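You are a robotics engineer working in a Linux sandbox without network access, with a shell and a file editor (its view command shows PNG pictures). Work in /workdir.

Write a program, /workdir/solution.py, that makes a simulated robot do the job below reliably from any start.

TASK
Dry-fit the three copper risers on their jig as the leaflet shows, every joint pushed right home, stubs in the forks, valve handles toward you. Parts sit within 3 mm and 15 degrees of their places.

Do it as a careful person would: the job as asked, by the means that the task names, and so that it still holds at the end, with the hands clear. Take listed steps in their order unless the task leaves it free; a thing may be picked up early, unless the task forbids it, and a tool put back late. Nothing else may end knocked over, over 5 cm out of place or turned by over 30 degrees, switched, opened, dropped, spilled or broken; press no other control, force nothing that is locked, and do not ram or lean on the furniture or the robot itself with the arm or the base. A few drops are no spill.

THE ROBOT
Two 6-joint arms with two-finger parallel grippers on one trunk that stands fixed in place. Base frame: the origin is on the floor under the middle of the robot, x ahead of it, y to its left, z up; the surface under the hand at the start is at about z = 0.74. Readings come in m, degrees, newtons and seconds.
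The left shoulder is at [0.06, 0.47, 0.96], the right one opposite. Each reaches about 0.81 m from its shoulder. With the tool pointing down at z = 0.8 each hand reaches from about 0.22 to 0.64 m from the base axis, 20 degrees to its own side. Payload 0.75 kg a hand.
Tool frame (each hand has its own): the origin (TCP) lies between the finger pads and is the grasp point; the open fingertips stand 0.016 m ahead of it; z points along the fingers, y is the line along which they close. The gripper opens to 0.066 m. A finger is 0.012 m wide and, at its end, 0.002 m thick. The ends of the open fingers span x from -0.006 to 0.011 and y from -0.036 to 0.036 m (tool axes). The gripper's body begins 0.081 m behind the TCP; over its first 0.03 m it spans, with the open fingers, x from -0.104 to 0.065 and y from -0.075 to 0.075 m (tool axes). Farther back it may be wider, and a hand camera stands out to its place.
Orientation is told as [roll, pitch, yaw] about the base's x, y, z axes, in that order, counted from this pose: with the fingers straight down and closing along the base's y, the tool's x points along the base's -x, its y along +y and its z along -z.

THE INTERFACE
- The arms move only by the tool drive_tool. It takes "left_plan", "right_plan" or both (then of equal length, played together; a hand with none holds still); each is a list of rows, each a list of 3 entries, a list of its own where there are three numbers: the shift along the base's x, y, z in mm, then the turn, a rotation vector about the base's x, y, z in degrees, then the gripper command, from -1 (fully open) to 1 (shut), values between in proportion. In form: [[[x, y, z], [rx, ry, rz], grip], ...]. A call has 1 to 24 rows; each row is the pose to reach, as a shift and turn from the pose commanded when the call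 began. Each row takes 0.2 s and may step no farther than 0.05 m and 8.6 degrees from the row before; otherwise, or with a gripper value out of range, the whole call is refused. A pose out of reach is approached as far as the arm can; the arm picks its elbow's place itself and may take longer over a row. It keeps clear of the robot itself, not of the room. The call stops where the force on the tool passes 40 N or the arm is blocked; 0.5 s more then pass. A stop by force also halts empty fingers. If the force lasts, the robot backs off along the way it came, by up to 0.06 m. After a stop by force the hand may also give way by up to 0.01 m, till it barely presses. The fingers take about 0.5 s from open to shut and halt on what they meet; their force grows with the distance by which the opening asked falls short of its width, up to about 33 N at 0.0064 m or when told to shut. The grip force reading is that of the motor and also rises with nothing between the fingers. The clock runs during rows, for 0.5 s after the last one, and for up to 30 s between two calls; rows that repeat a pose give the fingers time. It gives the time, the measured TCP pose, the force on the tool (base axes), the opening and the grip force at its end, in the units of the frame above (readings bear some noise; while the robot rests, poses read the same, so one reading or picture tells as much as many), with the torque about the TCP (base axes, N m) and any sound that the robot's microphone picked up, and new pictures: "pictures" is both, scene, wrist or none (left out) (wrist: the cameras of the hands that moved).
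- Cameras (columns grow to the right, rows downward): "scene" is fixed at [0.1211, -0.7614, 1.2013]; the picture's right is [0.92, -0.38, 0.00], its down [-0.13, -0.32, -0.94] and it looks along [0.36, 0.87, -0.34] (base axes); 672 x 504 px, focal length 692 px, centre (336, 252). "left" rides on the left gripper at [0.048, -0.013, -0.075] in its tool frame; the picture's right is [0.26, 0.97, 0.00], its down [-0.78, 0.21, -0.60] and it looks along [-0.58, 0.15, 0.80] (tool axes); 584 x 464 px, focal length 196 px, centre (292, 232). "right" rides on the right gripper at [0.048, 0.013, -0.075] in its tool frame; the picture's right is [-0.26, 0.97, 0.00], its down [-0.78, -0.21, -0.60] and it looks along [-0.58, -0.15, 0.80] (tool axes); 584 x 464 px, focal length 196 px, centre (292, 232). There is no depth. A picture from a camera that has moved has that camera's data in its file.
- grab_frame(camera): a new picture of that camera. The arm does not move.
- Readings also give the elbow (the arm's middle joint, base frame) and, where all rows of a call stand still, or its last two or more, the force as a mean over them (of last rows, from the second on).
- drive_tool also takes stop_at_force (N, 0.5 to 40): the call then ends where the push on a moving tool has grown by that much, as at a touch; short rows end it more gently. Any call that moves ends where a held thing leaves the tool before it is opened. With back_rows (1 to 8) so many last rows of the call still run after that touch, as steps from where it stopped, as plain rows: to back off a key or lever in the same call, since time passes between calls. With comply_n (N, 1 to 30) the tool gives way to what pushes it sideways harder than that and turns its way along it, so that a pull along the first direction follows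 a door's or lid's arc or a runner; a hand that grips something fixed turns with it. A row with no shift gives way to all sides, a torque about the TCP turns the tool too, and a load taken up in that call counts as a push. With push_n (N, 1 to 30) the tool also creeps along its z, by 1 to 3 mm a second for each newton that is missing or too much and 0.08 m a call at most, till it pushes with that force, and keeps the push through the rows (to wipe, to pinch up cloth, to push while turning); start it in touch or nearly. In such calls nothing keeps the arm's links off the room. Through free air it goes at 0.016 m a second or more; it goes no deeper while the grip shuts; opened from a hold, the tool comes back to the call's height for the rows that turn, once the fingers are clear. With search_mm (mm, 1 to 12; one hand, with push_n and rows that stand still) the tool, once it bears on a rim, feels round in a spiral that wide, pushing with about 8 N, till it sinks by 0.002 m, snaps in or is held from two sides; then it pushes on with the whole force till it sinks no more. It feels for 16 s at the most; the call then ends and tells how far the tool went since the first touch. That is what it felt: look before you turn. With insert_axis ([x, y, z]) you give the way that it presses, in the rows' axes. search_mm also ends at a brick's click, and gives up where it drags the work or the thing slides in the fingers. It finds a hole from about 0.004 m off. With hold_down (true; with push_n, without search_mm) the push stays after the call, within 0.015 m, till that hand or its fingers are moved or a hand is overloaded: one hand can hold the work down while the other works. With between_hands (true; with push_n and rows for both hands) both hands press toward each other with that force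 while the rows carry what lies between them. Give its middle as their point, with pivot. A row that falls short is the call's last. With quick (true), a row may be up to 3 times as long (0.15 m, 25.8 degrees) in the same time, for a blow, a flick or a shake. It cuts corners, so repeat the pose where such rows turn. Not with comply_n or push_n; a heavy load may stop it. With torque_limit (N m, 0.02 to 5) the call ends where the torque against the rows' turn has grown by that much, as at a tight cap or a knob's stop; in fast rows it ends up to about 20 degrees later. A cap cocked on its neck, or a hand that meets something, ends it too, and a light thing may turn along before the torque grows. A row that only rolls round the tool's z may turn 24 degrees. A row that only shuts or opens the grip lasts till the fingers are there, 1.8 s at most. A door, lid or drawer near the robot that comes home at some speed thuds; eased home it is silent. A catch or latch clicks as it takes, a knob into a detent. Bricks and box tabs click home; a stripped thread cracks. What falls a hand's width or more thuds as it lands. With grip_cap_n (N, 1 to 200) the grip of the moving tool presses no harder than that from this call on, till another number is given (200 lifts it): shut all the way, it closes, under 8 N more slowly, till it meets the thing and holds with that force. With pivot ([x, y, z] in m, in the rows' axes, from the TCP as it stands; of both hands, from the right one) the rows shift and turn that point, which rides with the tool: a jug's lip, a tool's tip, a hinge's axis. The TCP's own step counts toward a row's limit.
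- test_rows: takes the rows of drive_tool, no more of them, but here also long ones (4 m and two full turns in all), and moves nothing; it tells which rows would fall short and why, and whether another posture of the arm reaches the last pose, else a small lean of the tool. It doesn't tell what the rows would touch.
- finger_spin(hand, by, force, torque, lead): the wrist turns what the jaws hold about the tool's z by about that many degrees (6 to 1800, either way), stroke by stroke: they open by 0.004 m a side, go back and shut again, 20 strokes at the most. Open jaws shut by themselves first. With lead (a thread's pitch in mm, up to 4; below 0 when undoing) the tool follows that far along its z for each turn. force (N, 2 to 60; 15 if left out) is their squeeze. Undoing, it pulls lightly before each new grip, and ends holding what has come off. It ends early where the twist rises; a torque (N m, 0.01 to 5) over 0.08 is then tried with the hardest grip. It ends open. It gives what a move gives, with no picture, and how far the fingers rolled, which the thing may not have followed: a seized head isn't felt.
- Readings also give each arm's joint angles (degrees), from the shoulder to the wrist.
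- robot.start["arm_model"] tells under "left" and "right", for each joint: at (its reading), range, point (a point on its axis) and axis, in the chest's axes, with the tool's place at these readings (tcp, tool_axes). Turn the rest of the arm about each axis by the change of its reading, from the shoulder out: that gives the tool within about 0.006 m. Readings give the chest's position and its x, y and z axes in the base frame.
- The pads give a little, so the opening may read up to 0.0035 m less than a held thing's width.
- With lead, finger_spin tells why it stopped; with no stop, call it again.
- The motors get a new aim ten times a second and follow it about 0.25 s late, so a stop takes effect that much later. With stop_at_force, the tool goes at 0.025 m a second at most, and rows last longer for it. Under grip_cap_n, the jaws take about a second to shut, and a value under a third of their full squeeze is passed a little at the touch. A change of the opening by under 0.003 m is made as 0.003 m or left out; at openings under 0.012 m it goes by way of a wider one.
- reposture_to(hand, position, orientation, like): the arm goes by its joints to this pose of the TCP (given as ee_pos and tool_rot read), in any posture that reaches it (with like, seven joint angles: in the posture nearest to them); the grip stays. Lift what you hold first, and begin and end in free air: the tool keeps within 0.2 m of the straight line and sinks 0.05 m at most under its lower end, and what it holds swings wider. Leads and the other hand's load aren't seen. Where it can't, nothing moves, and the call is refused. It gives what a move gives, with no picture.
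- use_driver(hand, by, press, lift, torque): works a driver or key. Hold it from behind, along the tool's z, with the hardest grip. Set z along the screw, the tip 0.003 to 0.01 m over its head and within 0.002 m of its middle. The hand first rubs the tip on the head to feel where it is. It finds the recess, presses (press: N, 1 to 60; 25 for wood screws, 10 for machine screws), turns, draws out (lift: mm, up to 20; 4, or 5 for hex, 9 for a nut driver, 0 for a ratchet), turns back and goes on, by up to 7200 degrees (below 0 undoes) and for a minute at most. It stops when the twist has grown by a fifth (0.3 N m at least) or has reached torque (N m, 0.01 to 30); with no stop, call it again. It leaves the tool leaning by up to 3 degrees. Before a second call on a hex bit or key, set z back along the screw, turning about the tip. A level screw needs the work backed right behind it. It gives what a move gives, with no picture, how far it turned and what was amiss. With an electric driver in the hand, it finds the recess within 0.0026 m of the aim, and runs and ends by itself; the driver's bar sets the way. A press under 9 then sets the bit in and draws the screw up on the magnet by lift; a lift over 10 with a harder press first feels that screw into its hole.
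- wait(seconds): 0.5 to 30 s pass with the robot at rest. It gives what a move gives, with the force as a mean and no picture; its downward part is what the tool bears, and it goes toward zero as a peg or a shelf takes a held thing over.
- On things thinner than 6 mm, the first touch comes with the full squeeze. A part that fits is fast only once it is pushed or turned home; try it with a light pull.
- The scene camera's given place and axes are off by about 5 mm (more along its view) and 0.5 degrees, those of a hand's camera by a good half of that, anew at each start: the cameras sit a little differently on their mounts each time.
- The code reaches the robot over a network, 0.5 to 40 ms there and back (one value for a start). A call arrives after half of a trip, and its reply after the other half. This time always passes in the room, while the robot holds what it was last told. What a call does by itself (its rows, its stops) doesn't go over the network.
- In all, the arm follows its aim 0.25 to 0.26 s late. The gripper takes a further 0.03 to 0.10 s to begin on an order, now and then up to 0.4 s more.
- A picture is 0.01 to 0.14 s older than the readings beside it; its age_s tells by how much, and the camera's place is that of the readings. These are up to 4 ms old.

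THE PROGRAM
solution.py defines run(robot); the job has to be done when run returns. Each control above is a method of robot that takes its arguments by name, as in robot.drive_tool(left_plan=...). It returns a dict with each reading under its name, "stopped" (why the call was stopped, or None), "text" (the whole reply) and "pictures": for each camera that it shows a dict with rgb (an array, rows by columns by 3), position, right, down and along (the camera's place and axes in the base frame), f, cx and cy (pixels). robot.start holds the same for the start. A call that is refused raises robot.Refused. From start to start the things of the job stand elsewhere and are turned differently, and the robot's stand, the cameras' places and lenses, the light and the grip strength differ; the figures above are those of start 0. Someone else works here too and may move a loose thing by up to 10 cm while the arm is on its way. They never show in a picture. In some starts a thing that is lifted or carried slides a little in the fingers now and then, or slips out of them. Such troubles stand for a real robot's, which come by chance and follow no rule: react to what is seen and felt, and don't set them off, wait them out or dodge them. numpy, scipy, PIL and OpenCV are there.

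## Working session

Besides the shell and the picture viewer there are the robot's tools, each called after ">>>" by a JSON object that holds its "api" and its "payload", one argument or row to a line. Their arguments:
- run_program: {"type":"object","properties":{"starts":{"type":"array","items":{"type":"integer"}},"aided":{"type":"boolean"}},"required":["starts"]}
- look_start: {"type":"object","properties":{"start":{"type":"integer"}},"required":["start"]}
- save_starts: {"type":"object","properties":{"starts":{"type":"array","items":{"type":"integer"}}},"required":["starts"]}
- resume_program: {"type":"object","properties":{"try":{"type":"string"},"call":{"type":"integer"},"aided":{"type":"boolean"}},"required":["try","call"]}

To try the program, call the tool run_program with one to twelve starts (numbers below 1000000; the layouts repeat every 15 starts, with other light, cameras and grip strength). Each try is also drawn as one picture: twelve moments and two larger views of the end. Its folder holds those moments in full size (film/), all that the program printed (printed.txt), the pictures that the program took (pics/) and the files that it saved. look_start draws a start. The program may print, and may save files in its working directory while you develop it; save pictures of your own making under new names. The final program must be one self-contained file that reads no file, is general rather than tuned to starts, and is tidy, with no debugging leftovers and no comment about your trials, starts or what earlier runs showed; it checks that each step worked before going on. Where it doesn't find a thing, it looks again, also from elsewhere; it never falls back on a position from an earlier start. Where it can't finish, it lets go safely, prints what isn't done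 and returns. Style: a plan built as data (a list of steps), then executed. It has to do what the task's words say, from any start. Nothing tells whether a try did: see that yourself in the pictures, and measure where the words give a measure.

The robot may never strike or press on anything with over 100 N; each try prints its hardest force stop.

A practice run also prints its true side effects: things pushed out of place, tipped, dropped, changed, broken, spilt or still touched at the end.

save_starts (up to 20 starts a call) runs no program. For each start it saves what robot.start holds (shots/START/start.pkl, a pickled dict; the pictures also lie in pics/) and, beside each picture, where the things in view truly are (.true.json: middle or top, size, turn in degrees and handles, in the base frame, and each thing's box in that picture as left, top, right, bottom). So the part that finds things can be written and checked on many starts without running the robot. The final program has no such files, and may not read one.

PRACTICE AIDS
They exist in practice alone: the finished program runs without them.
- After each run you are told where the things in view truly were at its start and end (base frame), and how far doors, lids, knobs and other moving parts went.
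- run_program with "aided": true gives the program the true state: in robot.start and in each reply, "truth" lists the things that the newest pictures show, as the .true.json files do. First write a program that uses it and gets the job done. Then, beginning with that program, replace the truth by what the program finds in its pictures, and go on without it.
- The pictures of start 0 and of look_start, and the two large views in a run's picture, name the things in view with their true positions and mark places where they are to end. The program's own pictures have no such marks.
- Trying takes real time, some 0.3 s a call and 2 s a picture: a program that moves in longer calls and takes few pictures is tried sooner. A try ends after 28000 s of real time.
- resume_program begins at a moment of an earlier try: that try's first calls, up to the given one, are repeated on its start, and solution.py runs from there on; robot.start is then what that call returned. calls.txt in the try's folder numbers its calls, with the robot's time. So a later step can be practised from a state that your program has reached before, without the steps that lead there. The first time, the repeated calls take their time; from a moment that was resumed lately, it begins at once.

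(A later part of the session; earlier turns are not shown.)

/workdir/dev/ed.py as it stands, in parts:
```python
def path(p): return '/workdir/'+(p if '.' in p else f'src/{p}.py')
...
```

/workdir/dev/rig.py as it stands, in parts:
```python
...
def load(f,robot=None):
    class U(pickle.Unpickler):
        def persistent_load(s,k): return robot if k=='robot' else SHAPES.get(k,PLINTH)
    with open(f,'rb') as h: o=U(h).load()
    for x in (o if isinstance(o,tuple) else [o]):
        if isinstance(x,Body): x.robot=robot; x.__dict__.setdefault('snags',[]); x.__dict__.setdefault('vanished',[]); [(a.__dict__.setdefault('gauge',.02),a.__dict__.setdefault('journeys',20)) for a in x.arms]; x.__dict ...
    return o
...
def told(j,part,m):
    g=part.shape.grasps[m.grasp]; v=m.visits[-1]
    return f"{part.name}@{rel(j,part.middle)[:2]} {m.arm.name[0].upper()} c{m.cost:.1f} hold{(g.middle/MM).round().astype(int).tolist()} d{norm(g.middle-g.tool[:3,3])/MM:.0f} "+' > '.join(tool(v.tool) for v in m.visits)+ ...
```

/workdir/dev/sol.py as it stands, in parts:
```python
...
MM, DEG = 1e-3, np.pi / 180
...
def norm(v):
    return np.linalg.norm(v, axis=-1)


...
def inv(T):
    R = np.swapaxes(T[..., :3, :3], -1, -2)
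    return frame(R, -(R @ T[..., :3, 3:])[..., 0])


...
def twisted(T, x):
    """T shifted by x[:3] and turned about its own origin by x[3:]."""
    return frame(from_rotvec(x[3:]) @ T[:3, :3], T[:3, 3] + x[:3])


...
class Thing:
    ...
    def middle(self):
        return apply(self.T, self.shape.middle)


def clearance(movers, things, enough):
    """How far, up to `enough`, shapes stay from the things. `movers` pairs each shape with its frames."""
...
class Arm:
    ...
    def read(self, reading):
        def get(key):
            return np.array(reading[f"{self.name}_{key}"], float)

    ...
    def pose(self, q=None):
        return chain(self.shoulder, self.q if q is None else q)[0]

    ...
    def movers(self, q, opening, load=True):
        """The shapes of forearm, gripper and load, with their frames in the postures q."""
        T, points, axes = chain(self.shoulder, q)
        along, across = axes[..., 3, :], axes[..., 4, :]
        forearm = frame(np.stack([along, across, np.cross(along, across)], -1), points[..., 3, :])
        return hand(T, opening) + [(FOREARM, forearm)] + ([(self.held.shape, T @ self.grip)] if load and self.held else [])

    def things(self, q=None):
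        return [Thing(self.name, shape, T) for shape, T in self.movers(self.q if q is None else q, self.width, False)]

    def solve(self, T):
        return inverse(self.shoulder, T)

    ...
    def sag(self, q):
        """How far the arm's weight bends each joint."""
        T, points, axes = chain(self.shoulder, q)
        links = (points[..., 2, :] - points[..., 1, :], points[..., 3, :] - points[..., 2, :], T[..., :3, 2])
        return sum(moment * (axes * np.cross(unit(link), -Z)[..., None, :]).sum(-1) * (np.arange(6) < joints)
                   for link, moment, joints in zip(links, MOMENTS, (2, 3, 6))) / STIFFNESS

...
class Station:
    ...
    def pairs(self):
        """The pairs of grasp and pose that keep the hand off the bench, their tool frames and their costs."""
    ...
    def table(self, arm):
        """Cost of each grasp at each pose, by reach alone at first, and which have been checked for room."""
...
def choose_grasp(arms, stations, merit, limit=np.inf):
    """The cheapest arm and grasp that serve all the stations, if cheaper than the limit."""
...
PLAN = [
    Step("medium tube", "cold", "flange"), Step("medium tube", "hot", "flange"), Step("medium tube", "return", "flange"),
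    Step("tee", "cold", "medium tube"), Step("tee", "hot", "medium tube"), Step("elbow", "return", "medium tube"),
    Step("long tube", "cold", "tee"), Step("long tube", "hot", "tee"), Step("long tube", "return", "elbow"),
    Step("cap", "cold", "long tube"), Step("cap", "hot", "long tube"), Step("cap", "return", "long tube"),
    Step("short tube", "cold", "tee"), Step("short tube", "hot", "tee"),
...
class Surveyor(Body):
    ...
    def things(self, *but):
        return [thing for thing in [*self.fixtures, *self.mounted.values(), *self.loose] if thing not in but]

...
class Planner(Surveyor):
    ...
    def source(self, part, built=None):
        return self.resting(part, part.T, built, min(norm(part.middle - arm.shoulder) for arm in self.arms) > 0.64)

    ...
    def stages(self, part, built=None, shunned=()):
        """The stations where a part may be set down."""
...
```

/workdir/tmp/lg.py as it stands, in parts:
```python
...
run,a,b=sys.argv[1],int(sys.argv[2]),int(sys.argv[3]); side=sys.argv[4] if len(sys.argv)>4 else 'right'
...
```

>>> {"api": "run_program", "payload": {
  "starts": [63,64,65,69,70,73],
  "aided": true
}}

```text
start 63: the program ran to its end; ended at 2081 s after 898 calls; force stops 0; side effects: none; picture: runs/048_start63/film.png
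truly, at the start (base frame, m): medium cut tube middle [0.408, 0.122, 0.778], turned 90.0 degrees; medium cut tube middle [0.456, 0.168, 0.778], turned 90.0 degrees; medium cut tube middle [0.504, 0.122, 0.778], turned 90.0 degrees; bright copper tee middle [0.328, 0.077, 0.749], turned 174.0 degrees; bright copper tee middle [0.371, -0.265, 0.749], turned -176.0 degrees; bright copper elbow middle [0.407, -0.018, 0.749], turned 154.0 degrees; long cut tube middle [0.614, -0.269, 0.748], turned -14.0 degrees; bright end cap middle [0.275, 0.129, 0.747], turned 118.0 degrees; long cut tube middle [0.514, -0.245, 0.754], turned 35.0 degrees; bright end cap middle [0.266, -0.101, 0.747], turned -153.0 degrees; long cut tube middle [0.442, -0.24, 0.754], turned 0.0 degrees; bright end cap middle [0.305, -0.036, 0.747], turned 60.0 degrees; short cut tube middle [0.275, 0.228, 0.762], turned 177.0 degrees; short cut tube middle [0.309, -0.119, 0.762], turned 50.0 degrees; red-handled ball valve middle [0.443, -0.145, 0.765], turned 122.0 degrees; water hammer arrester middle [0.624, 0.128, 0.78], turned 161.0 degrees
truly, at the end (base frame, m): medium cut tube middle [0.545, -0.05, 0.8], turned 131.0 degrees; medium cut tube middle [0.546, -0.13, 0.797], turned 104.0 degrees; medium cut tube middle [0.545, 0.03, 0.8], turned -4.0 degrees; bright copper tee middle [0.537, 0.03, 0.845], turned -91.0 degrees; bright copper tee middle [0.537, -0.05, 0.845], turned 91.0 degrees; bright copper elbow middle [0.537, -0.13, 0.836], turned 90.0 degrees; long cut tube middle [0.484, -0.129, 0.845], turned -23.0 degrees; bright end cap middle [0.444, -0.05, 0.845], turned 90.0 degrees; long cut tube middle [0.485, 0.031, 0.845], turned 59.0 degrees; bright end cap middle [0.444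, 0.032, 0.845], turned 88.0 degrees; long cut tube middle [0.485, -0.05, 0.845], turned -12.0 degrees; bright end cap middle [0.442, -0.129, 0.844], turned 90.0 degrees; short cut tube middle [0.545, 0.03, 0.88], turned 42.0 degrees; short cut tube middle [0.545, -0.05, 0.879], turned -41.0 degrees; red-handled ball valve middle [0.293, -0.016, 0.752], turned -178.0 degrees; water hammer arrester middle [0.624, 0.128, 0.78], turned 161.0 degrees
Trouble: a red valve is not where it was.
Trouble: a red valve lies where no hand can take it.
Trouble: a red valve is not where it was.
Trouble: a red valve lies where no hand can take it.
Trouble: a red valve lies where no hand can take it.
Trouble: a red valve lies where no hand can take it.
Trouble: a red valve lies where no hand can take it.
Trouble: a red valve lies where no hand can take it.
Trouble: a red valve lies where no hand can take it.
undone 10 ['mount red valve of the hot riser', 'mount arrester of the cold riser', 'mount arrester of the hot riser']

start 64: the program ran to its end; ended at 2603 s after 1223 calls; force stops 0; side effects: none; picture: runs/048_start64/film.png
truly, at the start (base frame, m): medium cut tube middle [0.458, 0.172, 0.778], turned 90.0 degrees; medium cut tube middle [0.506, 0.218, 0.778], turned 90.0 degrees; medium cut tube middle [0.554, 0.172, 0.778], turned 90.0 degrees; bright copper tee middle [0.372, 0.17, 0.749], turned -159.0 degrees; bright copper tee middle [0.358, -0.206, 0.749], turned 157.0 degrees; bright copper elbow middle [0.463, -0.001, 0.749], turned 140.0 degrees; long cut tube middle [0.662, -0.17, 0.748], turned 22.0 degrees; bright end cap middle [0.485, -0.085, 0.747], turned 32.0 degrees; long cut tube middle [0.407, -0.109, 0.748], turned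 9.0 degrees; bright end cap middle [0.314, 0.13, 0.747], turned -131.0 degrees; long cut tube middle [0.458, -0.186, 0.748], turned 3.0 degrees; bright end cap middle [0.416, 0.014, 0.747], turned 6.0 degrees; short cut tube middle [0.434, 0.35, 0.762], turned 41.0 degrees; short cut tube middle [0.539, 0.273, 0.762], turned 80.0 degrees; red-handled ball valve middle [0.651, -0.033, 0.765], turned 15.0 degrees; water hammer arrester middle [0.408, 0.289, 0.78], turned -55.0 degrees
truly, at the end (base frame, m): medium cut tube middle [0.595, 0.0, 0.8], turned 30.0 degrees; medium cut tube middle [0.595, 0.08, 0.8], turned 10.0 degrees; medium cut tube middle [0.596, -0.08, 0.797], turned 76.0 degrees; bright copper tee middle [0.587, 0.0, 0.845], turned -90.0 degrees; bright copper tee middle [0.587, 0.08, 0.845], turned 89.0 degrees; bright copper elbow middle [0.587, -0.08, 0.836], turned 90.0 degrees; long cut tube middle [0.535, 0.081, 0.845], turned 103.0 degrees; bright end cap middle [0.492, -0.079, 0.844], turned -88.0 degrees; long cut tube middle [0.534, 0.001, 0.845], turned -91.0 degrees; bright end cap middle [0.493, 0.001, 0.845], turned -91.0 degrees; long cut tube middle [0.534, -0.079, 0.845], turned 88.0 degrees; bright end cap middle [0.494, 0.081, 0.845], turned -90.0 degrees; short cut tube middle [0.595, 0.08, 0.879], turned -24.0 degrees; short cut tube middle [0.595, 0.0, 0.879], turned -18.0 degrees; red-handled ball valve middle [0.584, 0.08, 0.914], turned -90.0 degrees; water hammer arrester middle [0.594, 0.0, 0.966], turned -117.0 degrees
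Trouble: something is in the way at the joint.
Trouble: a blue valve is not where it was.
Trouble: stopped in row 7 (left hand): the held thing left the tool; the commanded pose is now the measured one.
Trouble: a arrester is not where it was.
undone 0 []

start 65: the program ran to its end; ended at 3007 s after 1179 calls; force stops 1, the hardest at 51 N; side effects: rs long3 on the floor; picture: runs/048_start65/film.png
truly, at the start (base frame, m): medium cut tube middle [0.508, 0.222, 0.778], turned 90.0 degrees; medium cut tube middle [0.556, 0.268, 0.778], turned 90.0 degrees; medium cut tube middle [0.604, 0.222, 0.778], turned 90.0 degrees; bright copper tee middle [0.422, 0.128, 0.749], turned -142.0 degrees; bright copper tee middle [0.413, -0.131, 0.749], turned 177.0 degrees; bright copper elbow middle [0.478, 0.053, 0.749], turned 171.0 degrees; long cut tube middle [0.677, -0.165, 0.748], turned -11.0 degrees; bright end cap middle [0.517, 0.306, 0.747], turned 143.0 degrees; long cut tube middle [0.59, -0.14, 0.754], turned 0.0 degrees; bright end cap middle [0.423, -0.186, 0.747], turned -78.0 degrees; long cut tube middle [0.526, -0.142, 0.754], turned 14.0 degrees; bright end cap middle [0.445, -0.041, 0.747], turned -143.0 degrees; short cut tube middle [0.463, 0.326, 0.762], turned -16.0 degrees; short cut tube middle [0.42, 0.228, 0.762], turned -154.0 degrees; red-handled ball valve middle [0.479, -0.098, 0.765], turned 167.0 degrees; water hammer arrester middle [0.388, 0.335, 0.78], turned 104.0 degrees
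truly, at the end (base frame, m): medium cut tube middle [0.645, 0.13, 0.801], turned -21.0 degrees; medium cut tube middle [0.645, -0.03, 0.797], turned 30.0 degrees; medium cut tube middle [0.645, 0.05, 0.801], turned 8.0 degrees; bright copper tee middle [0.638, 0.131, 0.845], turned 90.0 degrees; bright copper tee middle [0.638, 0.049, 0.845], turned 90.0 degrees; bright copper elbow middle [0.635, -0.03, 0.835], turned 92.0 degrees; long cut tube middle [0.586, 0.13, 0.845], turned 88.0 degrees; bright end cap middle [0.517, 0.306, 0.747], turned 143.0 degrees; long cut tube middle [0.586, 0.049, 0.845], turned -89.0 degrees; bright end cap middle [0.455, -0.202, 0.747], turned -60.0 degrees; bright end cap middle [0.445, -0.041, 0.747], turned -143.0 degrees; short cut tube middle [0.463, 0.326, 0.762], turned -16.0 degrees; short cut tube middle [0.494, 0.329, 0.762], turned -155.0 degrees; red-handled ball valve middle [0.479, -0.098, 0.765], turned 167.0 degrees; water hammer arrester middle [0.376, -0.062, 0.78], turned 108.0 degrees; blue-handled ball valve middle [0.397, 0.024, 0.765], turned 166.0 degrees
Trouble: stopped in row 7 (right hand): the force on the tool passed its limit at 51 N (the readings are from after the stop); the commanded pose is now the measured one.
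Trouble: stopped in row 8 (right hand): the held thing left the tool; the commanded pose is now the measured one.
Trouble: a long tube is not where it was.
Trouble: no long tube is to be found.
Trouble: a long tube is not where it was.
Trouble: a part has slipped from the fingers.
Trouble: no long tube is to be found.
Trouble: a long tube is not where it was.
Trouble: no long tube is to be found.
Trouble: no long tube is to be found.
Trouble: no long tube is to be found.
undone 17 ['mount long tube of the return riser', 'mount cap of the cold riser', 'mount cap of the hot riser']

start 69: the program ran to its end; ended at 3374 s after 1388 calls; force stops 0; side effects: none; picture: runs/048_start69/film.png
truly, at the start (base frame, m): medium cut tube middle [0.508, 0.122, 0.778], turned 90.0 degrees; medium cut tube middle [0.556, 0.168, 0.778], turned 90.0 degrees; medium cut tube middle [0.604, 0.122, 0.778], turned 90.0 degrees; bright copper tee middle [0.409, 0.108, 0.749], turned -176.0 degrees; bright copper tee middle [0.386, -0.23, 0.749], turned 149.0 degrees; bright copper elbow middle [0.513, -0.026, 0.749], turned 132.0 degrees; long cut tube middle [0.69, -0.271, 0.748], turned -11.0 degrees; bright end cap middle [0.411, 0.164, 0.747], turned 102.0 degrees; long cut tube middle [0.613, -0.246, 0.754], turned 178.0 degrees; bright end cap middle [0.368, 0.183, 0.747], turned -126.0 degrees; long cut tube middle [0.493, -0.235, 0.748], turned -5.0 degrees; bright end cap middle [0.431, -0.104, 0.747], turned -177.0 degrees; short cut tube middle [0.436, -0.161, 0.762], turned -41.0 degrees; short cut tube middle [0.537, -0.106, 0.762], turned -9.0 degrees; red-handled ball valve middle [0.471, -0.259, 0.765], turned 176.0 degrees; water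 hammer arrester middle [0.539, 0.038, 0.78], turned 40.0 degrees
truly, at the end (base frame, m): medium cut tube middle [0.646, -0.05, 0.801], turned 99.0 degrees; medium cut tube middle [0.646, -0.13, 0.797], turned 52.0 degrees; medium cut tube middle [0.645, 0.03, 0.801], turned 7.0 degrees; bright copper tee middle [0.638, 0.03, 0.845], turned 89.0 degrees; bright copper tee middle [0.638, -0.05, 0.846], turned -90.0 degrees; bright copper elbow middle [0.637, -0.13, 0.836], turned 89.0 degrees; long cut tube middle [0.583, -0.13, 0.845], turned -87.0 degrees; bright end cap middle [0.545, 0.031, 0.844], turned -91.0 degrees; long cut tube middle [0.586, 0.03, 0.845], turned -90.0 degrees; bright end cap middle [0.586, 0.025, 0.767], turned 96.0 degrees; long cut tube middle [0.586, -0.05, 0.845], turned -115.0 degrees; bright end cap middle [0.545, -0.05, 0.844], turned -94.0 degrees; short cut tube middle [0.377, 0.079, 0.762], turned 29.0 degrees; short cut tube middle [0.385, -0.04, 0.762], turned -8.0 degrees; red-handled ball valve middle [0.471, -0.256, 0.764], turned 175.0 degrees; water hammer arrester middle [0.496, 0.061, 0.78], turned 79.0 degrees
Trouble: a long tube is not where it was.
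Trouble: stopped in row 18 (right hand): the held thing left the tool; the commanded pose is now the measured one.
Trouble: no long tube is to be found.
Trouble: stopped in row 7 (right hand): the held thing left the tool; the commanded pose is now the measured one.
Trouble: no cap is to be found.
Trouble: no cap is to be found.
Trouble: no cap is to be found.
Trouble: a cap lies where no hand can take it.
Trouble: a cap lies where no hand can take it.
Trouble: no cap is to be found.
Trouble: no cap is to be found.
Trouble: a red valve is not where it was.
undone 14 ['mount cap of the return riser', 'mount short tube of the cold riser', 'mount short tube of the hot riser']

start 70: the program ran to its end; ended at 1960 s after 884 calls; force stops 0; side effects: none; picture: runs/048_start70/film.png
truly, at the start (base frame, m): medium cut tube middle [0.408, 0.172, 0.778], turned 90.0 degrees; medium cut tube middle [0.456, 0.218, 0.778], turned 90.0 degrees; medium cut tube middle [0.504, 0.172, 0.778], turned 90.0 degrees; bright copper tee middle [0.323, 0.186, 0.749], turned -166.0 degrees; bright copper tee middle [0.293, -0.088, 0.749], turned 159.0 degrees; bright copper elbow middle [0.368, 0.044, 0.749], turned 170.0 degrees; long cut tube middle [0.617, -0.162, 0.748], turned -4.0 degrees; bright end cap middle [0.259, 0.216, 0.747], turned 112.0 degrees; long cut tube middle [0.469, -0.183, 0.754], turned 0.0 degrees; bright end cap middle [0.308, -0.154, 0.747], turned -162.0 degrees; long cut tube middle [0.442, -0.19, 0.754], turned 0.0 degrees; bright end cap middle [0.359, 0.292, 0.747], turned 17.0 degrees; short cut tube middle [0.304, 0.119, 0.762], turned 176.0 degrees; short cut tube middle [0.396, -0.109, 0.762], turned -68.0 degrees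; red-handled ball valve middle [0.364, -0.177, 0.765], turned -138.0 degrees; water hammer arrester middle [0.452, -0.024, 0.78], turned -139.0 degrees
truly, at the end (base frame, m): medium cut tube middle [0.545, 0.0, 0.8], turned 0.0 degrees; medium cut tube middle [0.545, 0.08, 0.8], turned -7.0 degrees; medium cut tube middle [0.545, -0.08, 0.797], turned 52.0 degrees; bright copper tee middle [0.537, 0.08, 0.845], turned -91.0 degrees; bright copper tee middle [0.537, 0.0, 0.845], turned 89.0 degrees; bright copper elbow middle [0.536, -0.08, 0.836], turned 89.0 degrees; long cut tube middle [0.485, 0.0, 0.845], turned 90.0 degrees; bright end cap middle [0.443, 0.081, 0.845], turned 89.0 degrees; long cut tube middle [0.483, -0.08, 0.845], turned -89.0 degrees; bright end cap middle [0.441, -0.079, 0.843], turned 88.0 degrees; long cut tube middle [0.485, 0.081, 0.845], turned -91.0 degrees; bright end cap middle [0.444, 0.0, 0.845], turned 90.0 degrees; short cut tube middle [0.545, 0.08, 0.879], turned -50.0 degrees; red-handled ball valve middle [0.534, 0.08, 0.914], turned -91.0 degrees; water hammer arrester middle [0.544, 0.08, 0.966], turned -38.0 degrees; blue-handled ball valve middle [0.534, 0.0, 0.914], turned -90.0 degrees
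undone 0 []

start 73: the program ran to its end; ended at 2311 s after 1090 calls; force stops 0; side effects: none; picture: runs/048_start73/film.png
truly, at the start (base frame, m): medium cut tube middle [0.458, 0.172, 0.778], turned 90.0 degrees; medium cut tube middle [0.506, 0.218, 0.778], turned 90.0 degrees; medium cut tube middle [0.554, 0.172, 0.778], turned 90.0 degrees; bright copper tee middle [0.346, 0.2, 0.749], turned -167.0 degrees; bright copper tee middle [0.341, -0.194, 0.749], turned 152.0 degrees; bright copper elbow middle [0.435, 0.024, 0.749], turned 132.0 degrees; long cut tube middle [0.632, -0.205, 0.748], turned -8.0 degrees; bright end cap middle [0.409, 0.221, 0.747], turned -89.0 degrees; long cut tube middle [0.54, -0.19, 0.754], turned 0.0 degrees; bright end cap middle [0.392, -0.03, 0.747], turned 126.0 degrees; long cut tube middle [0.492, -0.19, 0.754], turned 0.0 degrees; bright end cap middle [0.33, -0.123, 0.747], turned -115.0 degrees; short cut tube middle [0.467, 0.092, 0.762], turned 131.0 degrees; short cut tube middle [0.353, -0.067, 0.762], turned -70.0 degrees; red-handled ball valve middle [0.442, -0.104, 0.765], turned 82.0 degrees; water hammer arrester middle [0.674, 0.233, 0.78], turned 109.0 degrees
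truly, at the end (base frame, m): medium cut tube middle [0.595, 0.08, 0.8], turned 148.0 degrees; medium cut tube middle [0.595, 0.0, 0.8], turned 30.0 degrees; medium cut tube middle [0.595, -0.08, 0.797], turned -81.0 degrees; bright copper tee middle [0.587, 0.0, 0.845], turned 90.0 degrees; bright copper tee middle [0.587, 0.08, 0.845], turned -90.0 degrees; bright copper elbow middle [0.586, -0.08, 0.836], turned 89.0 degrees; long cut tube middle [0.533, -0.079, 0.845], turned 80.0 degrees; bright end cap middle [0.492, 0.08, 0.845], turned 90.0 degrees; long cut tube middle [0.535, 0.08, 0.845], turned -90.0 degrees; bright end cap middle [0.492, -0.079, 0.843], turned -90.0 degrees; long cut tube middle [0.535, 0.0, 0.845], turned 90.0 degrees; bright end cap middle [0.494, 0.0, 0.845], turned -90.0 degrees; short cut tube middle [0.595, 0.08, 0.879], turned 63.0 degrees; short cut tube middle [0.595, 0.0, 0.879], turned -108.0 degrees; red-handled ball valve middle [0.584, 0.08, 0.914], turned -90.0 degrees; water hammer arrester middle [0.594, 0.08, 0.966], turned 57.0 degrees
Trouble: a tee is not where it was.
undone 1 ['nudge cap of the hot riser']
```

```bash
cd /workdir && OMP_NUM_THREADS=1 python3 tmp/fin.py 048_start64 048_start70 048_start73 | cut -c1-250; grep -n "RECOVER\|!!" runs/048_start63/exp.txt | cut -c1-200 | head -20; grep -n "red valve@" runs/048_start63/exp.txt | cut -c1-200
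```

```text
048_start64 1223 16 worst 2.5 R-cap(1,1,-1)=2.0 R-long(2,1,0)=2.5
048_start70 884 16 worst 2.3 R-cap(0,1,-2)=2.3
048_start73 1090 16 worst 2.6 H-cap(-2,0,0)=2.1 R-cap(1,1,-2)=2.6
245:[508 1489s] RECOVER a red valve is not where it was ['work', 'mount', 'fetch', 'take_stock']
319:[661 1878s] RECOVER a red valve lies where no hand can take it ['work', 'mount', 'fetch', 'next_move']
328:[739 2137s] RECOVER a red valve is not where it was ['work', 'mount', 'fetch', 'carry', 'take', 'grip']
331:[770 2254s] RECOVER a red valve lies where no hand can take it ['work', 'mount', 'fetch', 'next_move']
334:[782 2296s] RECOVER a red valve lies where no hand can take it ['work', 'mount', 'fetch', 'next_move']
337:[794 2337s] RECOVER a red valve lies where no hand can take it ['work', 'mount', 'fetch', 'next_move']
340:[808 2386s] RECOVER a red valve lies where no hand can take it ['work', 'mount', 'fetch', 'next_move']
343:[823 2431s] RECOVER a red valve lies where no hand can take it ['work', 'mount', 'fetch', 'next_move']
346:[883 2636s] RECOVER a red valve lies where no hand can take it ['work', 'mount', 'fetch', 'next_move']
349:[898 2681s] RECOVER None None
3:[67 224s] take red valve@[-109, -91] R c5.0 hold[0, 0, 43] d12 az121/t10/r0 > az87/t10/r2 STAGE[-270, 70, 7]
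326:[730 2121s] take red valve@[-221, 123] L c9.8 hold[0, 0, 43] d12 az-83/t39/r-131 > az-40/t60/r-0 STAGE[-170, -70, 7]
```

```bash
cd /workdir && sed -n '3,8p;243,248p;317,333p' runs/048_start63/exp.txt | cut -c1-330; cat > tmp/track.py <<'E'
import sys,pickle,numpy as np
run,name=sys.argv[1:3]; log=pickle.load(open(f'/workdir/runs/{run}/log.pkl','rb')); last=None
for i,x in enumerate(log):
    T=[t for t in x[2].get('truth') or [] if name in t['name']]
    if not T: continue
    now=sorted((tuple(int(round(c*1e3)) for c in t['centre']),t['tilt'],round(t['yaw'])) for t in T)
    for n in now:
        if last is None or all(np.linalg.norm(np.subtract(n[0],m[0]))>4 for m in last): print(i+1,round(x[2].get('clock',0)),n)
    last=(last or [])[-8:]+now
E
python3 tmp/track.py 048_start63 red-
```

```text
[67 224s] take red valve@[-109, -91] R c5.0 hold[0, 0, 43] d12 az121/t10/r0 > az87/t10/r2 STAGE[-270, 70, 7]
[70 247s]   sight True 0.53 [-0.3  0.3  0.1] [ 0. -0. -2.] [ 436.2 -137.7  762.3] red (443,-145,765 t0 y122)
[75 263s]   width 0.0213
[81 286s]   set down
[81 297s] take medium tube@[-137, 173] R c5.1 hold[0, 0, 45] d8 az51/t40/r0 > az91/t40/r0
[84 312s]   sight True 0.76 [0.4 0.6 0.1] [ 0.  0. -0.] [406.2 125.6 775.8] medi(408,122,778 t0 y90)
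[508 1489s]   fault None 0.65 0.45 long[0.0 0.8 -0.1|0 -1 0] cap[0.6 0.6 -0.3|0 -0 3] rel -0.5 medi(545,30,801 t1 y-4) cap(445,30,844 t91 y89) tee(538,31,845 t1 y-90) long(486,31,845 t89 y84)
[508 1489s] == mount hot cap -> [] clock 1032 cpu 113 mem 531
[508 1489s] RECOVER a red valve is not where it was ['work', 'mount', 'fetch', 'take_stock']
[522 1525s] search done, missing [] ['cap[303, -34, 746]', 'shor[271, 231, 760]', 'shor[308, -117, 760]', 'arre[622, 132, 777]', 'blue[402, 71, 762]', 'arre[356, 276, 779]', 'red [322, 75, 752]']
[522 1525s] == recovered, missing [] clock 1080 cpu 117 mem 531
[522 1526s] take cap@[-241, 14] R c5.9 hold[0, 0, 11] d12 az121/t30/r0 > az4/t60/r-173
[661 1878s]   fault None 0.70 0.74 shor[0.1 -0.6 -0.6|2 1 0] blue[-0.2 0.3 -0.1|1 -1 0] rel 0.7 medi(545,-50,800 t0 y131) tee(537,-50,845 t180 y91) cap(444,-50,845 t90 y90) long(485,-50,845 t90 y-12) shor(545,-50,879 t0 y-41)
[661 1878s] == mount cold blue valve -> [] clock 1350 cpu 142 mem 531
[661 1878s] RECOVER a red valve lies where no hand can take it ['work', 'mount', 'fetch', 'next_move']
[716 2079s] search done, missing [] ['arre[622, 132, 777]', 'arre[356, 276, 779]', 'red [323, 75, 753]']
[716 2079s] == recovered, missing [] clock 1530 cpu 190 mem 531
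[716 2081s] take arrester@[-186, 324] L c2.8 hold[0, 0, 42] d2 az51/t30/r-179 > az-80/t30/r179 STAGE[-150, 90, 22]
[720 2089s]   sight True 0.55 [-0.8  1.   0.4] [ 0.  0. -0.] [355.4 277.1 779.8] arre(624,128,780 t0 y161)
[723 2096s]   width 0.0247
[730 2120s]   set down
[730 2121s] take red valve@[-221, 123] L c9.8 hold[0, 0, 43] d12 az-83/t39/r-131 > az-40/t60/r-0 STAGE[-170, -70, 7]
[733 2128s]   sight True 0.55 [ 1.  -0.3 -0.5] [ 1. -0.  1.] [323.5  75.  752.4] red (325,73,752 t86 y127)
[739 2137s] RECOVER a red valve is not where it was ['work', 'mount', 'fetch', 'carry', 'take', 'grip']
[770 2254s] search done, missing [] ['arre[622, 132, 777]', 'arre[396, 41, 778]', 'red [292, -13, 753]']
[770 2254s] == recovered, missing [] clock 1681 cpu 223 mem 531
[770 2254s] RECOVER a red valve lies where no hand can take it ['work', 'mount', 'fetch', 'next_move']
[782 2296s] search done, missing [] ['arre[622, 132, 777]', 'arre[396, 41, 778]', 'red [292, -15, 753]']
[782 2296s] == recovered, missing [] clock 1722 cpu 227 mem 531
1 5 ((443, -145, 765), 0, 122)
75 192 ((441, -145, 806), 0, 121)
76 195 ((277, 10, 806), 1, 88)
77 197 ((278, 13, 769), 0, 88)
78 200 ((278, 15, 765), 0, 87)
473 975 ((325, 73, 752), 86, 127)
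736 1576 ((293, -16, 752), 90, -178)
```

```bash
cd /workdir && cat tmp/lg.py; awk -F'[][ ]' '$2>=455 && $2<=480' runs/048_start63/exp.txt | cut -c1-200; python3 - <<'E'
import pickle,numpy as np
log=pickle.load(open('/workdir/runs/048_start63/log.pkl','rb'))
for i in list(range(462,476))+list(range(730,740)):
    n,k,r=log[i]; T=[(t['centre'],t['tilt'],t['yaw']) for t in r.get('truth') or [] if 'red-' in t['name']]
    print(i+1,n[:5],[a[:5] for a in k],r.get('clock'),'L',r.get('left_ee_pos'),r.get('left_width'),'R',r.get('right_ee_pos'),r.get('right_width'),T)
E
```

```text
import pickle,sys
run,a,b=sys.argv[1],int(sys.argv[2]),int(sys.argv[3]); side=sys.argv[4] if len(sys.argv)>4 else 'right'
L=pickle.load(open(f'/workdir/runs/{run}/log.pkl','rb'))
for i in range(a,b+1):
    n,k,r=L[i-1]
    if n!='drive_tool':
        print(i,n,[(t['name'][:10],t['centre'],t['tilt'],t['yaw']) for t in r.get('truth',[]) if 'long' in t['name']]); continue
    p=k.get(side+'_plan')
    print(i,len(p) if p else 0,p and [round(x,1) for x in p[-1][0]],p and round(p[-1][2],2),r[side+'_ee_pos'],r[side+'_tool_rot'],r[side+'_wrist_force'],r[side+'_width'],r[side+'_grasp_force'],r[side+'_joint angles'],r['stopped'] or '')
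[455 1347s]      push to 7.8 0.5N -> 5.7 aside 1.7 [-0.5, 0.3, 0.5]
[457 1349s]   meas [-0.   0.2  3.2] tilt 1 0.71 0.46 bias [-0.3  0.3 -0.6] slip [-0.2  0.2 -0.3] [-0. -0.  1.] long[-2.5 0.9 -0.3|0 -1 -1] medi(545,-50,801 t1 y130) cap(439,-48,844 t90 y90) tee(538,-5
[458 1355s]      push to 2.1 2.5N -> -1.6 aside 1.9 [0.8, -6.2, -1.2]
[459 1362s]      push to -5.1 2.5N -> -3.8 aside 1.4 [-4.5, 2.7, 2.6]
[460 1369s]      push to -7.4 2.5N -> -4.6 aside 2.1 [-3.9, 0.2, 3.8]
[461 1375s]      lay [ 1.  -0.1 -0. ]
[463 1377s]   meas [-0.  -0.3 -1.2] tilt 0 0.65 0.51 bias [-0.3  0.6 -0.6] slip [-0.2 -0.3 -0.2] [ 0. -0.  0.] long[-0.2 0.7 0.4|-0 -1 1] medi(545,-49,801 t1 y130) cap(445,-50,845 t92 y92) tee(538,-48
[465 1385s]      lay [ 0.7 -0.7 -0.2]
[470 1393s]   fault None 0.74 0.48 long[-0.5 0.4 -0.4|0 -1 1] cap[0.4 -0.3 -1.3|0 -1 2] rel -0.9 medi(545,-50,801 t1 y130) cap(445,-50,844 t91 y91) tee(538,-49,845 t179 y91) long(486,-50,845 t89 y34)
[470 1393s] == mount cold cap -> [] clock 961 cpu 106 mem 531
[470 1395s] take cap@[-280, -52] L c5.6 hold[0, 0, 11] d12 az-120/t50/r-0 > az-7/t40/r171
[474 1408s]   sight True 0.70 [-0.2  0.3 -0.5] [-0. -0.  0.] [ 264.7 -100.   745.3] cap(266,-101,747 t0 y-153)
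[477 1415s]   width 0.0163
[479 1428s]   watch d124 axis88 own65
463 grab_ ['camer'] None L None None R None None [([0.282, 0.014, 0.764], 9, 87.0)]
464 drive ['left_'] 954.5 L [0.4307, -0.0486, 0.8515] 0.0163 R [0.4722, -0.082, 0.8932] 0.0274 [([0.282, 0.014, 0.764], 9, 87.0)]
465 drive ['left_'] 956.4 L [0.4309, -0.0492, 0.853] 0.0163 R [0.4722, -0.082, 0.8933] 0.0274 [([0.282, 0.014, 0.764], 9, 87.0)]
466 drive ['left_'] 957.5 L [0.4307, -0.0489, 0.8528] 0.0163 R [0.4722, -0.082, 0.8933] 0.0274 [([0.282, 0.014, 0.764], 9, 87.0)]
467 drive ['left_'] 958.7 L [0.4307, -0.0493, 0.8529] 0.0296 R [0.4722, -0.082, 0.8934] 0.0274 [([0.282, 0.014, 0.764], 9, 87.0)]
468 drive ['left_'] 961.4 L [0.4046, -0.0414, 0.883] 0.0296 R [0.4723, -0.082, 0.8934] 0.0274 [([0.282, 0.014, 0.764], 9, 87.0)]
469 grab_ ['camer'] None L None None R None None [([0.282, 0.014, 0.764], 9, 87.0)]
470 grab_ ['camer'] None L None None R None None [([0.282, 0.014, 0.764], 9, 87.0)]
471 drive ['right'] 969.1 L [0.4048, -0.0424, 0.8837] 0.0296 R [0.374, -0.4692, 1.1267] 0.0274 [([0.282, 0.014, 0.764], 9, 87.0)]
472 drive ['left_'] 970.0 L [0.4048, -0.0426, 0.8838] 0.0296 R [0.374, -0.4692, 1.1267] 0.0274 [([0.282, 0.014, 0.764], 9, 87.0)]
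473 drive ['left_'] 974.7 L [0.2919, -0.0683, 0.7876] 0.0296 R [0.3739, -0.4693, 1.1266] 0.0274 [([0.325, 0.073, 0.752], 86, 127.0)]
474 grab_ ['camer'] None L None None R None None [([0.325, 0.073, 0.752], 86, 127.0)]
475 drive ['left_'] 977.6 L [0.275, -0.0949, 0.7622] 0.0296 R [0.3739, -0.4693, 1.1266] 0.0274 [([0.325, 0.073, 0.752], 86, 127.0)]
476 drive ['left_'] 978.7 L [0.2749, -0.0945, 0.7619] 0.0163 R [0.3739, -0.4693, 1.1266] 0.0274 [([0.325, 0.073, 0.752], 86, 127.0)]
731 drive ['left_'] 1566.7 L [0.3963, 0.0584, 0.8267] 0.0327 R [0.3743, -0.47, 1.1271] 0.0384 [([0.325, 0.073, 0.752], 86, 127.0)]
732 drive ['left_'] 1570.9 L [0.3247, 0.1307, 0.7953] 0.0327 R [0.3742, -0.47, 1.1271] 0.0384 [([0.325, 0.073, 0.752], 86, 127.0)]
733 grab_ ['camer'] None L None None R None None [([0.325, 0.073, 0.752], 86, 127.0)]
734 drive ['left_'] 1573.8 L [0.3281, 0.1102, 0.764] 0.0327 R [0.3742, -0.47, 1.1271] 0.0384 [([0.325, 0.073, 0.752], 86, 127.0)]
735 drive ['left_'] 1575.4 L [0.3285, 0.1083, 0.7656] 0.0327 R [0.3742, -0.47, 1.1271] 0.0384 [([0.325, 0.073, 0.752], 86, 126.0)]
736 drive ['left_'] 1576.5 L [0.3305, 0.1072, 0.7678] 0.0 R [0.3742, -0.4699, 1.1271] 0.0384 [([0.293, -0.016, 0.752], 90, -178.0)]
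737 drive ['left_'] 1577.8 L [0.3302, 0.1072, 0.7677] 0.0 R [0.3742, -0.4699, 1.1271] 0.0384 [([0.293, -0.016, 0.752], 90, -178.0)]
738 drive ['left_'] 1578.9 L [0.3308, 0.1067, 0.7682] 0.0331 R [0.3742, -0.4699, 1.1271] 0.0384 [([0.293, -0.016, 0.752], 90, -178.0)]
739 drive ['left_'] 1581.4 L [0.327, 0.1309, 0.7986] 0.0331 R [0.3741, -0.4699, 1.1271] 0.0384 [([0.293, -0.016, 0.752], 90, -178.0)]
740 drive ['left_'] 1586.9 L [0.3792, 0.4656, 1.1274] 0.0331 R [0.3741, -0.4699, 1.1272] 0.0384 [([0.293, -0.016, 0.752], 90, -178.0)]
```

```bash
cd /workdir && cat > tmp/d1.py <<'E'
import sys; sys.path.insert(0,'/workdir/dev')
from rig import *
for cp in ('cp0770','cp0661'):
    j=load(f'/workdir/runs/048_start63/{cp}.pkl'); v=next(p for p in j.loose if 'red' in p.name); step=PLAN[15]
    print((inv(j.bench)@v.T).round(3))
    src=j.source(v); print('pairs',len(src.pairs[0]))
    for a in j.arms:
        c=src.table(a)[0]; print(a.name,np.isfinite(c).sum(),np.sort(c.ravel())[:5])
    m=choose_grasp(j.arms,[src],v.shape.carrying); print(m and told(j,v,m))
    G=v.shape.grasps; g=src.pairs[0]
    print(Counter((tuple((G.middle[i]/MM).round()),) for i in g))
    st=j.stages(v); print(len(st))
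    for s in st[::6]:
        m=choose_grasp(j.arms,[src,s],v.shape.carrying); print('  ',s.poses[0][:3,2].round(1),m and told(j,v,m))
E
OMP_NUM_THREADS=1 python3 tmp/d1.py 2>&1 | cut -c1-220; ls runs/048_start63/ | grep "073"
```

```text
[[-1.    0.02 -0.02 -0.26]
 [-0.02  0.    1.    0.01]
 [ 0.02  1.   -0.    0.01]
 [ 0.    0.    0.    1.  ]]
pairs 12
left 8 [0.96 1.04 1.1  1.64 1.64]
right 8 [0.92 0.94 1.04 1.65 1.77]
None
Counter({((np.float64(0.0), np.float64(0.0), np.float64(7.0)),): 6, ((np.float64(0.0), np.float64(0.0), np.float64(43.0)),): 6})
108
   [ 0. -0.  1.] None
   [ 0. -0.  1.] None
   [ 0. -0.  1.] None
   [ 0. -1. -0.] None
   [ 0.9  0.5 -0. ] None
   [-0.9  0.5  0. ] None
   [ 0. -0.  1.] None
   [ 0. -0.  1.] None
   [ 0. -0.  1.] None
   [ 0. -1. -0.] None
   [ 0.9  0.5 -0. ] None
   [-0.9  0.5  0. ] None
   [ 0. -0.  1.] None
   [ 0. -0.  1.] None
   [ 0. -0.  1.] None
   [ 0. -1. -0.] None
   [ 0.9  0.5 -0. ] None
   [-0.9  0.5  0. ] None
[[-0.83 -0.    0.56 -0.24]
 [ 0.56 -0.01  0.83  0.11]
 [ 0.    1.    0.01  0.01]
 [ 0.    0.    0.    1.  ]]
pairs 6
left 3 [1.71 2.7  3.53  inf  inf]
right 2 [2.14 2.14  inf  inf  inf]
None
Counter({((np.float64(0.0), np.float64(0.0), np.float64(43.0)),): 4, ((np.float64(0.0), np.float64(0.0), np.float64(7.0)),): 2})
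108
   [ 0. -0.  1.] None
   [ 0. -0.  1.] None
   [ 0. -0.  1.] None
   [ 0. -1. -0.] None
   [ 0.9  0.5 -0. ] None
   [-0.9  0.5  0. ] None
   [ 0. -0.  1.] None
   [ 0. -0.  1.] None
   [ 0. -0.  1.] None
   [ 0. -1. -0.] None
   [ 0.9  0.5 -0. ] None
   [-0.9  0.5  0. ] None
   [ 0. -0.  1.] None
   [ 0. -0.  1.] None
   [ 0. -0.  1.] None
   [ 0. -1. -0.] None
   [ 0.9  0.5 -0. ] None
   [-0.9  0.5  0. ] None
0733_s.jpg
```

```bash
cd /workdir && cat > tmp/sweep.py <<'E'
"clearance of a logged move to the mapped things: run cp call [side]"
import sys; sys.path.insert(0,'/workdir/dev')
from rig import *
run,cp,call=sys.argv[1],int(sys.argv[2]),int(sys.argv[3]); side=sys.argv[4] if len(sys.argv)>4 else 'left'
j=load(f'/workdir/runs/{run}/cp{cp:04d}.pkl'); log=pickle.load(open(f'/workdir/runs/{run}/log.pkl','rb')); a=getattr(j,side)
for i in range(cp,call):
    n,k,r=log[i]
    if n!='drive_tool': continue
    rows=k.get(side+'_plan')
    if rows:
        A=a.pose(a.aim); Q=a.solve(np.array([twisted(A,np.r_[np.array(x[0])*MM,np.array(x[1])*DEG]) for x in rows])); a.aim=Q[-1]
        if i+1==call:
            for m,q in enumerate(Q):
                q=q+a.sag(q)+a.offset; mv=a.movers(q[None],a.width,False)
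                print(m+1,(a.pose(q)[:3,3]/MM).round(),(q/DEG).round(),[(t.name,round(c/MM)) for t in j.things() if (c:=clearance(mv,[t],25*MM)[0])<24*MM])
    a.read(r)
E
OMP_NUM_THREADS=1 python3 tmp/sweep.py 048_start63 470 473 left | cut -c1-200; for r in runs/04[2-8]_*; do grep -H "RECOVER a.*\(take_stock\|'take'\]\)" $r/exp.txt 2>/dev/null | cut -c1-140; done | head -40
```

```text
1 [403. -32. 877.] [-65.  41.  70.  40.  49.  86.] []
2 [394. -24. 867.] [-64.  41.  71.  32.  50.  88.] []
3 [383. -18. 856.] [-63.  41.  71.  25.  51.  90.] []
4 [371. -15. 847.] [-62.  41.  72.  17.  52.  92.] []
5 [357. -13. 841.] [-61.  41.  72.  10.  53.  94.] []
6 [344. -13. 838.] [-60.  40.  73.   2.  54.  96.] []
7 [331. -15. 837.] [-59.  40.  73.  -6.  55.  98.] []
8 [318. -19. 839.] [-58.  40.  74. -13.  56. 100.] []
9 [305. -23. 825.] [-57.  42.  74. -21.  56. 102.] []
10 [295. -28. 807.] [-57.  44.  75. -28.  55. 104.] [('red valve', 18)]
11 [287. -35. 798.] [-56.  46.  76. -36.  54. 105.] [('red valve', 17)]
12 [282. -41. 791.] [-55.  47.  77. -43.  53. 107.] [('red valve', 12)]
13 [280. -48. 785.] [-55.  49.  77. -51.  52. 109.] [('red valve', 8)]
14 [280. -54. 779.] [-54.  50.  78. -58.  51. 111.] [('red valve', 4)]
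15 [283. -59. 775.] [-53.  51.  79. -64.  50. 112.] [('bench', 22), ('cap', 22), ('red valve', 1)]
16 [285. -61. 773.] [-53.  52.  79. -67.  50. 113.] [('bench', 20), ('cap', 20), ('red valve', 2)]
17 [285. -61. 773.] [-53.  52.  79. -67.  50. 113.] [('bench', 20), ('cap', 20), ('red valve', 2)]
18 [285. -63. 777.] [-53.  52.  79. -67.  50. 113.] [('bench', 24), ('red valve', 3)]
19 [285. -65. 781.] [-53.  51.  79. -67.  50. 112.] [('red valve', 6)]
20 [285. -65. 783.] [-53.  51.  79. -67.  50. 112.] [('red valve', 8)]
runs/042_start15/exp.txt:[651 1712s] RECOVER a cap is not where it was ['work', 'mount', 'fetch', 'take']
runs/042_start16/exp.txt:[354 864s] RECOVER a long tube is not where it was ['work', 'mount', 'fetch', 'take']
runs/042_start21/exp.txt:[455 1192s] RECOVER a cap is not where it was ['work', 'mount', 'fetch', 'take']
runs/042_start22/exp.txt:[841 2331s] RECOVER a cap is not where it was ['work', 'mount', 'fetch', 'take']
runs/042_start24/exp.txt:[71 172s] RECOVER a short tube is not where it was ['work', 'make_room', 'carry', 'take']
runs/042_start24/exp.txt:[147 386s] RECOVER a medium tube is not where it was ['work', 'mount', 'fetch', 'take']
runs/042_start24/exp.txt:[837 2014s] RECOVER a red valve is not where it was ['work', 'mount', 'fetch', 'carry', 'take']
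runs/044_start36/exp.txt:[193 619s] RECOVER a medium tube is not where it was ['work', 'mount', 'fetch', 'carry', 'take']
runs/044_start39/exp.txt:[558 2333s] RECOVER a medium tube is not where it was ['work', 'mount', 'fetch', 'carry', 'take']
runs/044_start39/exp.txt:[571 2376s] RECOVER a medium tube is not where it was ['work', 'mount', 'fetch', 'carry', 'take']
runs/044_start39/exp.txt:[586 2411s] RECOVER a medium tube is not where it was ['work', 'mount', 'fetch', 'take']
runs/044_start39/exp.txt:[660 2652s] RECOVER a medium tube is not where it was ['work', 'mount', 'fetch', 'take']
runs/044_start39/exp.txt:[682 2719s] RECOVER a medium tube is not where it was ['work', 'mount', 'fetch', 'take']
runs/044_start41/exp.txt:[97 230s] RECOVER a long tube is not where it was ['work', 'mount', 'fetch', 'take_stock']
runs/045_start45/exp.txt:[691 1843s] RECOVER a blue valve is not where it was ['work', 'mount', 'fetch', 'take']
runs/045_start46/exp.txt:[118 305s] RECOVER a tee is not where it was ['work', 'mount', 'fetch', 'take_stock']
runs/045_start47/exp.txt:[170 459s] RECOVER a medium tube is not where it was ['work', 'mount', 'fetch', 'take']
runs/045_start47/exp.txt:[414 1111s] RECOVER a long tube is not where it was ['work', 'mount', 'fetch', 'take']
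runs/045_start50/exp.txt:[410 1047s] RECOVER a long tube is not where it was ['work', 'mount', 'fetch', 'carry', 'take']
runs/045_start54/exp.txt:[430 1037s] RECOVER a blue valve is not where it was ['work', 'mount', 'fetch', 'take_stock']
runs/048_start63/exp.txt:[508 1489s] RECOVER a red valve is not where it was ['work', 'mount', 'fetch', 'take_stock']
runs/048_start64/exp.txt:[524 1574s] RECOVER a blue valve is not where it was ['work', 'mount', 'fetch', 'take_stock']
runs/048_start64/exp.txt:[1012 2877s] RECOVER a arrester is not where it was ['work', 'mount', 'fetch', 'take_stock']
runs/048_start65/exp.txt:[448 1379s] RECOVER a long tube is not where it was ['work', 'mount', 'fetch', 'take']
runs/048_start69/exp.txt:[469 1341s] RECOVER a long tube is not where it was ['work', 'mount', 'fetch', 'take']
runs/048_start69/exp.txt:[1327 3677s] RECOVER a red valve is not where it was ['work', 'mount', 'fetch', 'carry', 'take']
runs/048_start73/exp.txt:[193 689s] RECOVER a tee is not where it was ['work', 'mount', 'fetch', 'carry', 'take']
```

```bash
cd /workdir && grep -n "RECOVER\|!!\|take \|^\[[0-9]* [0-9]*s\] ==" runs/048_start65/exp.txt | awk -F'[][ ]' '$2>=280 && $2<=760' | cut -c1-210 | head -50; python3 tmp/track.py 048_start65 long | head -60 | tr '\n' ';'
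```

```text
111:[309 986s] == mount hot tee -> [] clock 664 cpu 80 mem 448
112:[309 987s] take elbow@[-167, 4] L c15.3 hold[0, 0, 7] d12 az-11/t1/r43 > az-0/t0/r-71 STAGE[-160, 20, -10]
116:[326 1025s] take elbow@[-159, 20] R c13.9 hold[-22, 0, 28] d12 az70/t30/r179 > az61/t90/r-90
132:[362 1117s] == mount return elbow -> [] clock 768 cpu 85 mem 448
133:[362 1128s] take long tube@[-120, -192] R c9.9 hold[0, 0, 26] d12 az75/t31/r-20 > az81/t30/r-0 STAGE[-160, 20, -10]
135:[373 1157s]    !! ['stopped in row 7 (right hand): the force on the tool passed its limit at 51 N (the readings are from after the stop); the commanded pose is now the measured one']
136:[373 1157s] RECOVER stopped in row 7 (right hand): the force on the tool passed its limit at 51 N (the readings are from after the stop); the commanded pose is now the measured one ['work', 'mount', 'fetch'
137:[374 1161s]    !! ['heard: thud', 'stopped in row 8 (right hand): the held thing left the tool; the commanded pose is now the measured one']
138:[374 1161s] RECOVER stopped in row 8 (right hand): the held thing left the tool; the commanded pose is now the measured one ['work', 'recover', 'stow', 'set_down', 'bring', 'go', 'move', 'play']
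140:[430 1324s] == recovered, missing ['long tube'] clock 969 cpu 118 mem 448
141:[430 1328s] take long tube@[-55, -191] R c10.5 hold[0, 0, 12] d12 az90/t29/r0 > az81/t30/r-0 STAGE[-160, 20, -10]
145:[443 1367s] take long tube@[-159, 21] L c7.2 hold[0, 0, 61] d12 az-99/t30/r-180 > az-10/t31/r168
147:[448 1379s] RECOVER a long tube is not where it was ['work', 'mount', 'fetch', 'take']
149:[501 1529s] == recovered, missing ['long tube'] clock 1165 cpu 149 mem 448
150:[501 1533s] take long tube@[-156, 19] L c9.0 hold[0, 0, 61] d12 az-99/t40/r0 > az-7/t41/r-9
183:[564 1698s] == mount cold long tube -> [] clock 1292 cpu 158 mem 448
184:[564 1700s] take long tube@[32, -216] R c18.4 hold[0, 0, 89] d12 az17/t22/r-64 > az161/t10/r0 STAGE[-250, -190, -10]
188:[581 1735s] take long tube@[-249, -189] L c10.3 hold[0, 0, 75] d12 az-19/t40/r-0 > az1/t40/r-0
211:[628 1842s] == mount hot long tube -> [] clock 1418 cpu 167 mem 448
212:[628 1842s] RECOVER no long tube is to be found ['work', 'mount', 'fetch', 'next_move']
214:[702 2051s] == recovered, missing [] clock 1630 cpu 194 mem 448
215:[702 2065s] take long tube@[-76, -46] R c7.7 hold[0, 0, 61] d12 az52/t38/r137 > az20/t32/r-157
217:[712 2090s] RECOVER a long tube is not where it was ['work', 'mount', 'fetch', 'take', 'grip']
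1 4 ((526, -142, 754), 90, 14);1 4 ((590, -140, 754), 90, 0);1 4 ((677, -165, 748), 90, -11);374 810 ((336, -38, 60), 90, -45);375 815 ((359, -7, 8), 90, -48);437 990 ((591, -140, 799), 91, -8);438 994 ((485, 69, 795), 91, -19);439 997 ((486, 71, 753), 90, -14);442 1002 ((490, 68, 748), 90, 170);511 1190 ((490, 66, 788), 90, 168);512 1196 ((566, 51, 866), 89, -91);518 1205 ((570, 50, 859), 86, -92);520 1209 ((571, 47, 846), 88, -88);528 1221 ((576, 49, 846), 87, -94);544 1262 ((569, 49, 848), 88, -93);548 1267 ((576, 49, 846), 88, -92);551 1270 ((582, 51, 849), 87, -94);552 1274 ((589, 49, 849), 86, -93);554 1281 ((586, 49, 845), 91, -88);575 1319 ((678, -166, 793), 90, -169);576 1324 ((397, -141, 791), 90, -108);577 1326 ((398, -141, 750), 91, -107);594 1365 ((397, -142, 790), 89, 73);595 1369 ((564, 131, 867), 90, 92);600 1381 ((566, 128, 864), 88, 109);604 1388 ((567, 128, 847), 87, 104);607 1390 ((576, 129, 847), 87, 103);616 1398 ((582, 131, 848), 88, 101);617 1402 ((588, 129, 849), 86, 114);619 1408 ((586, 130, 845), 91, 88);
```

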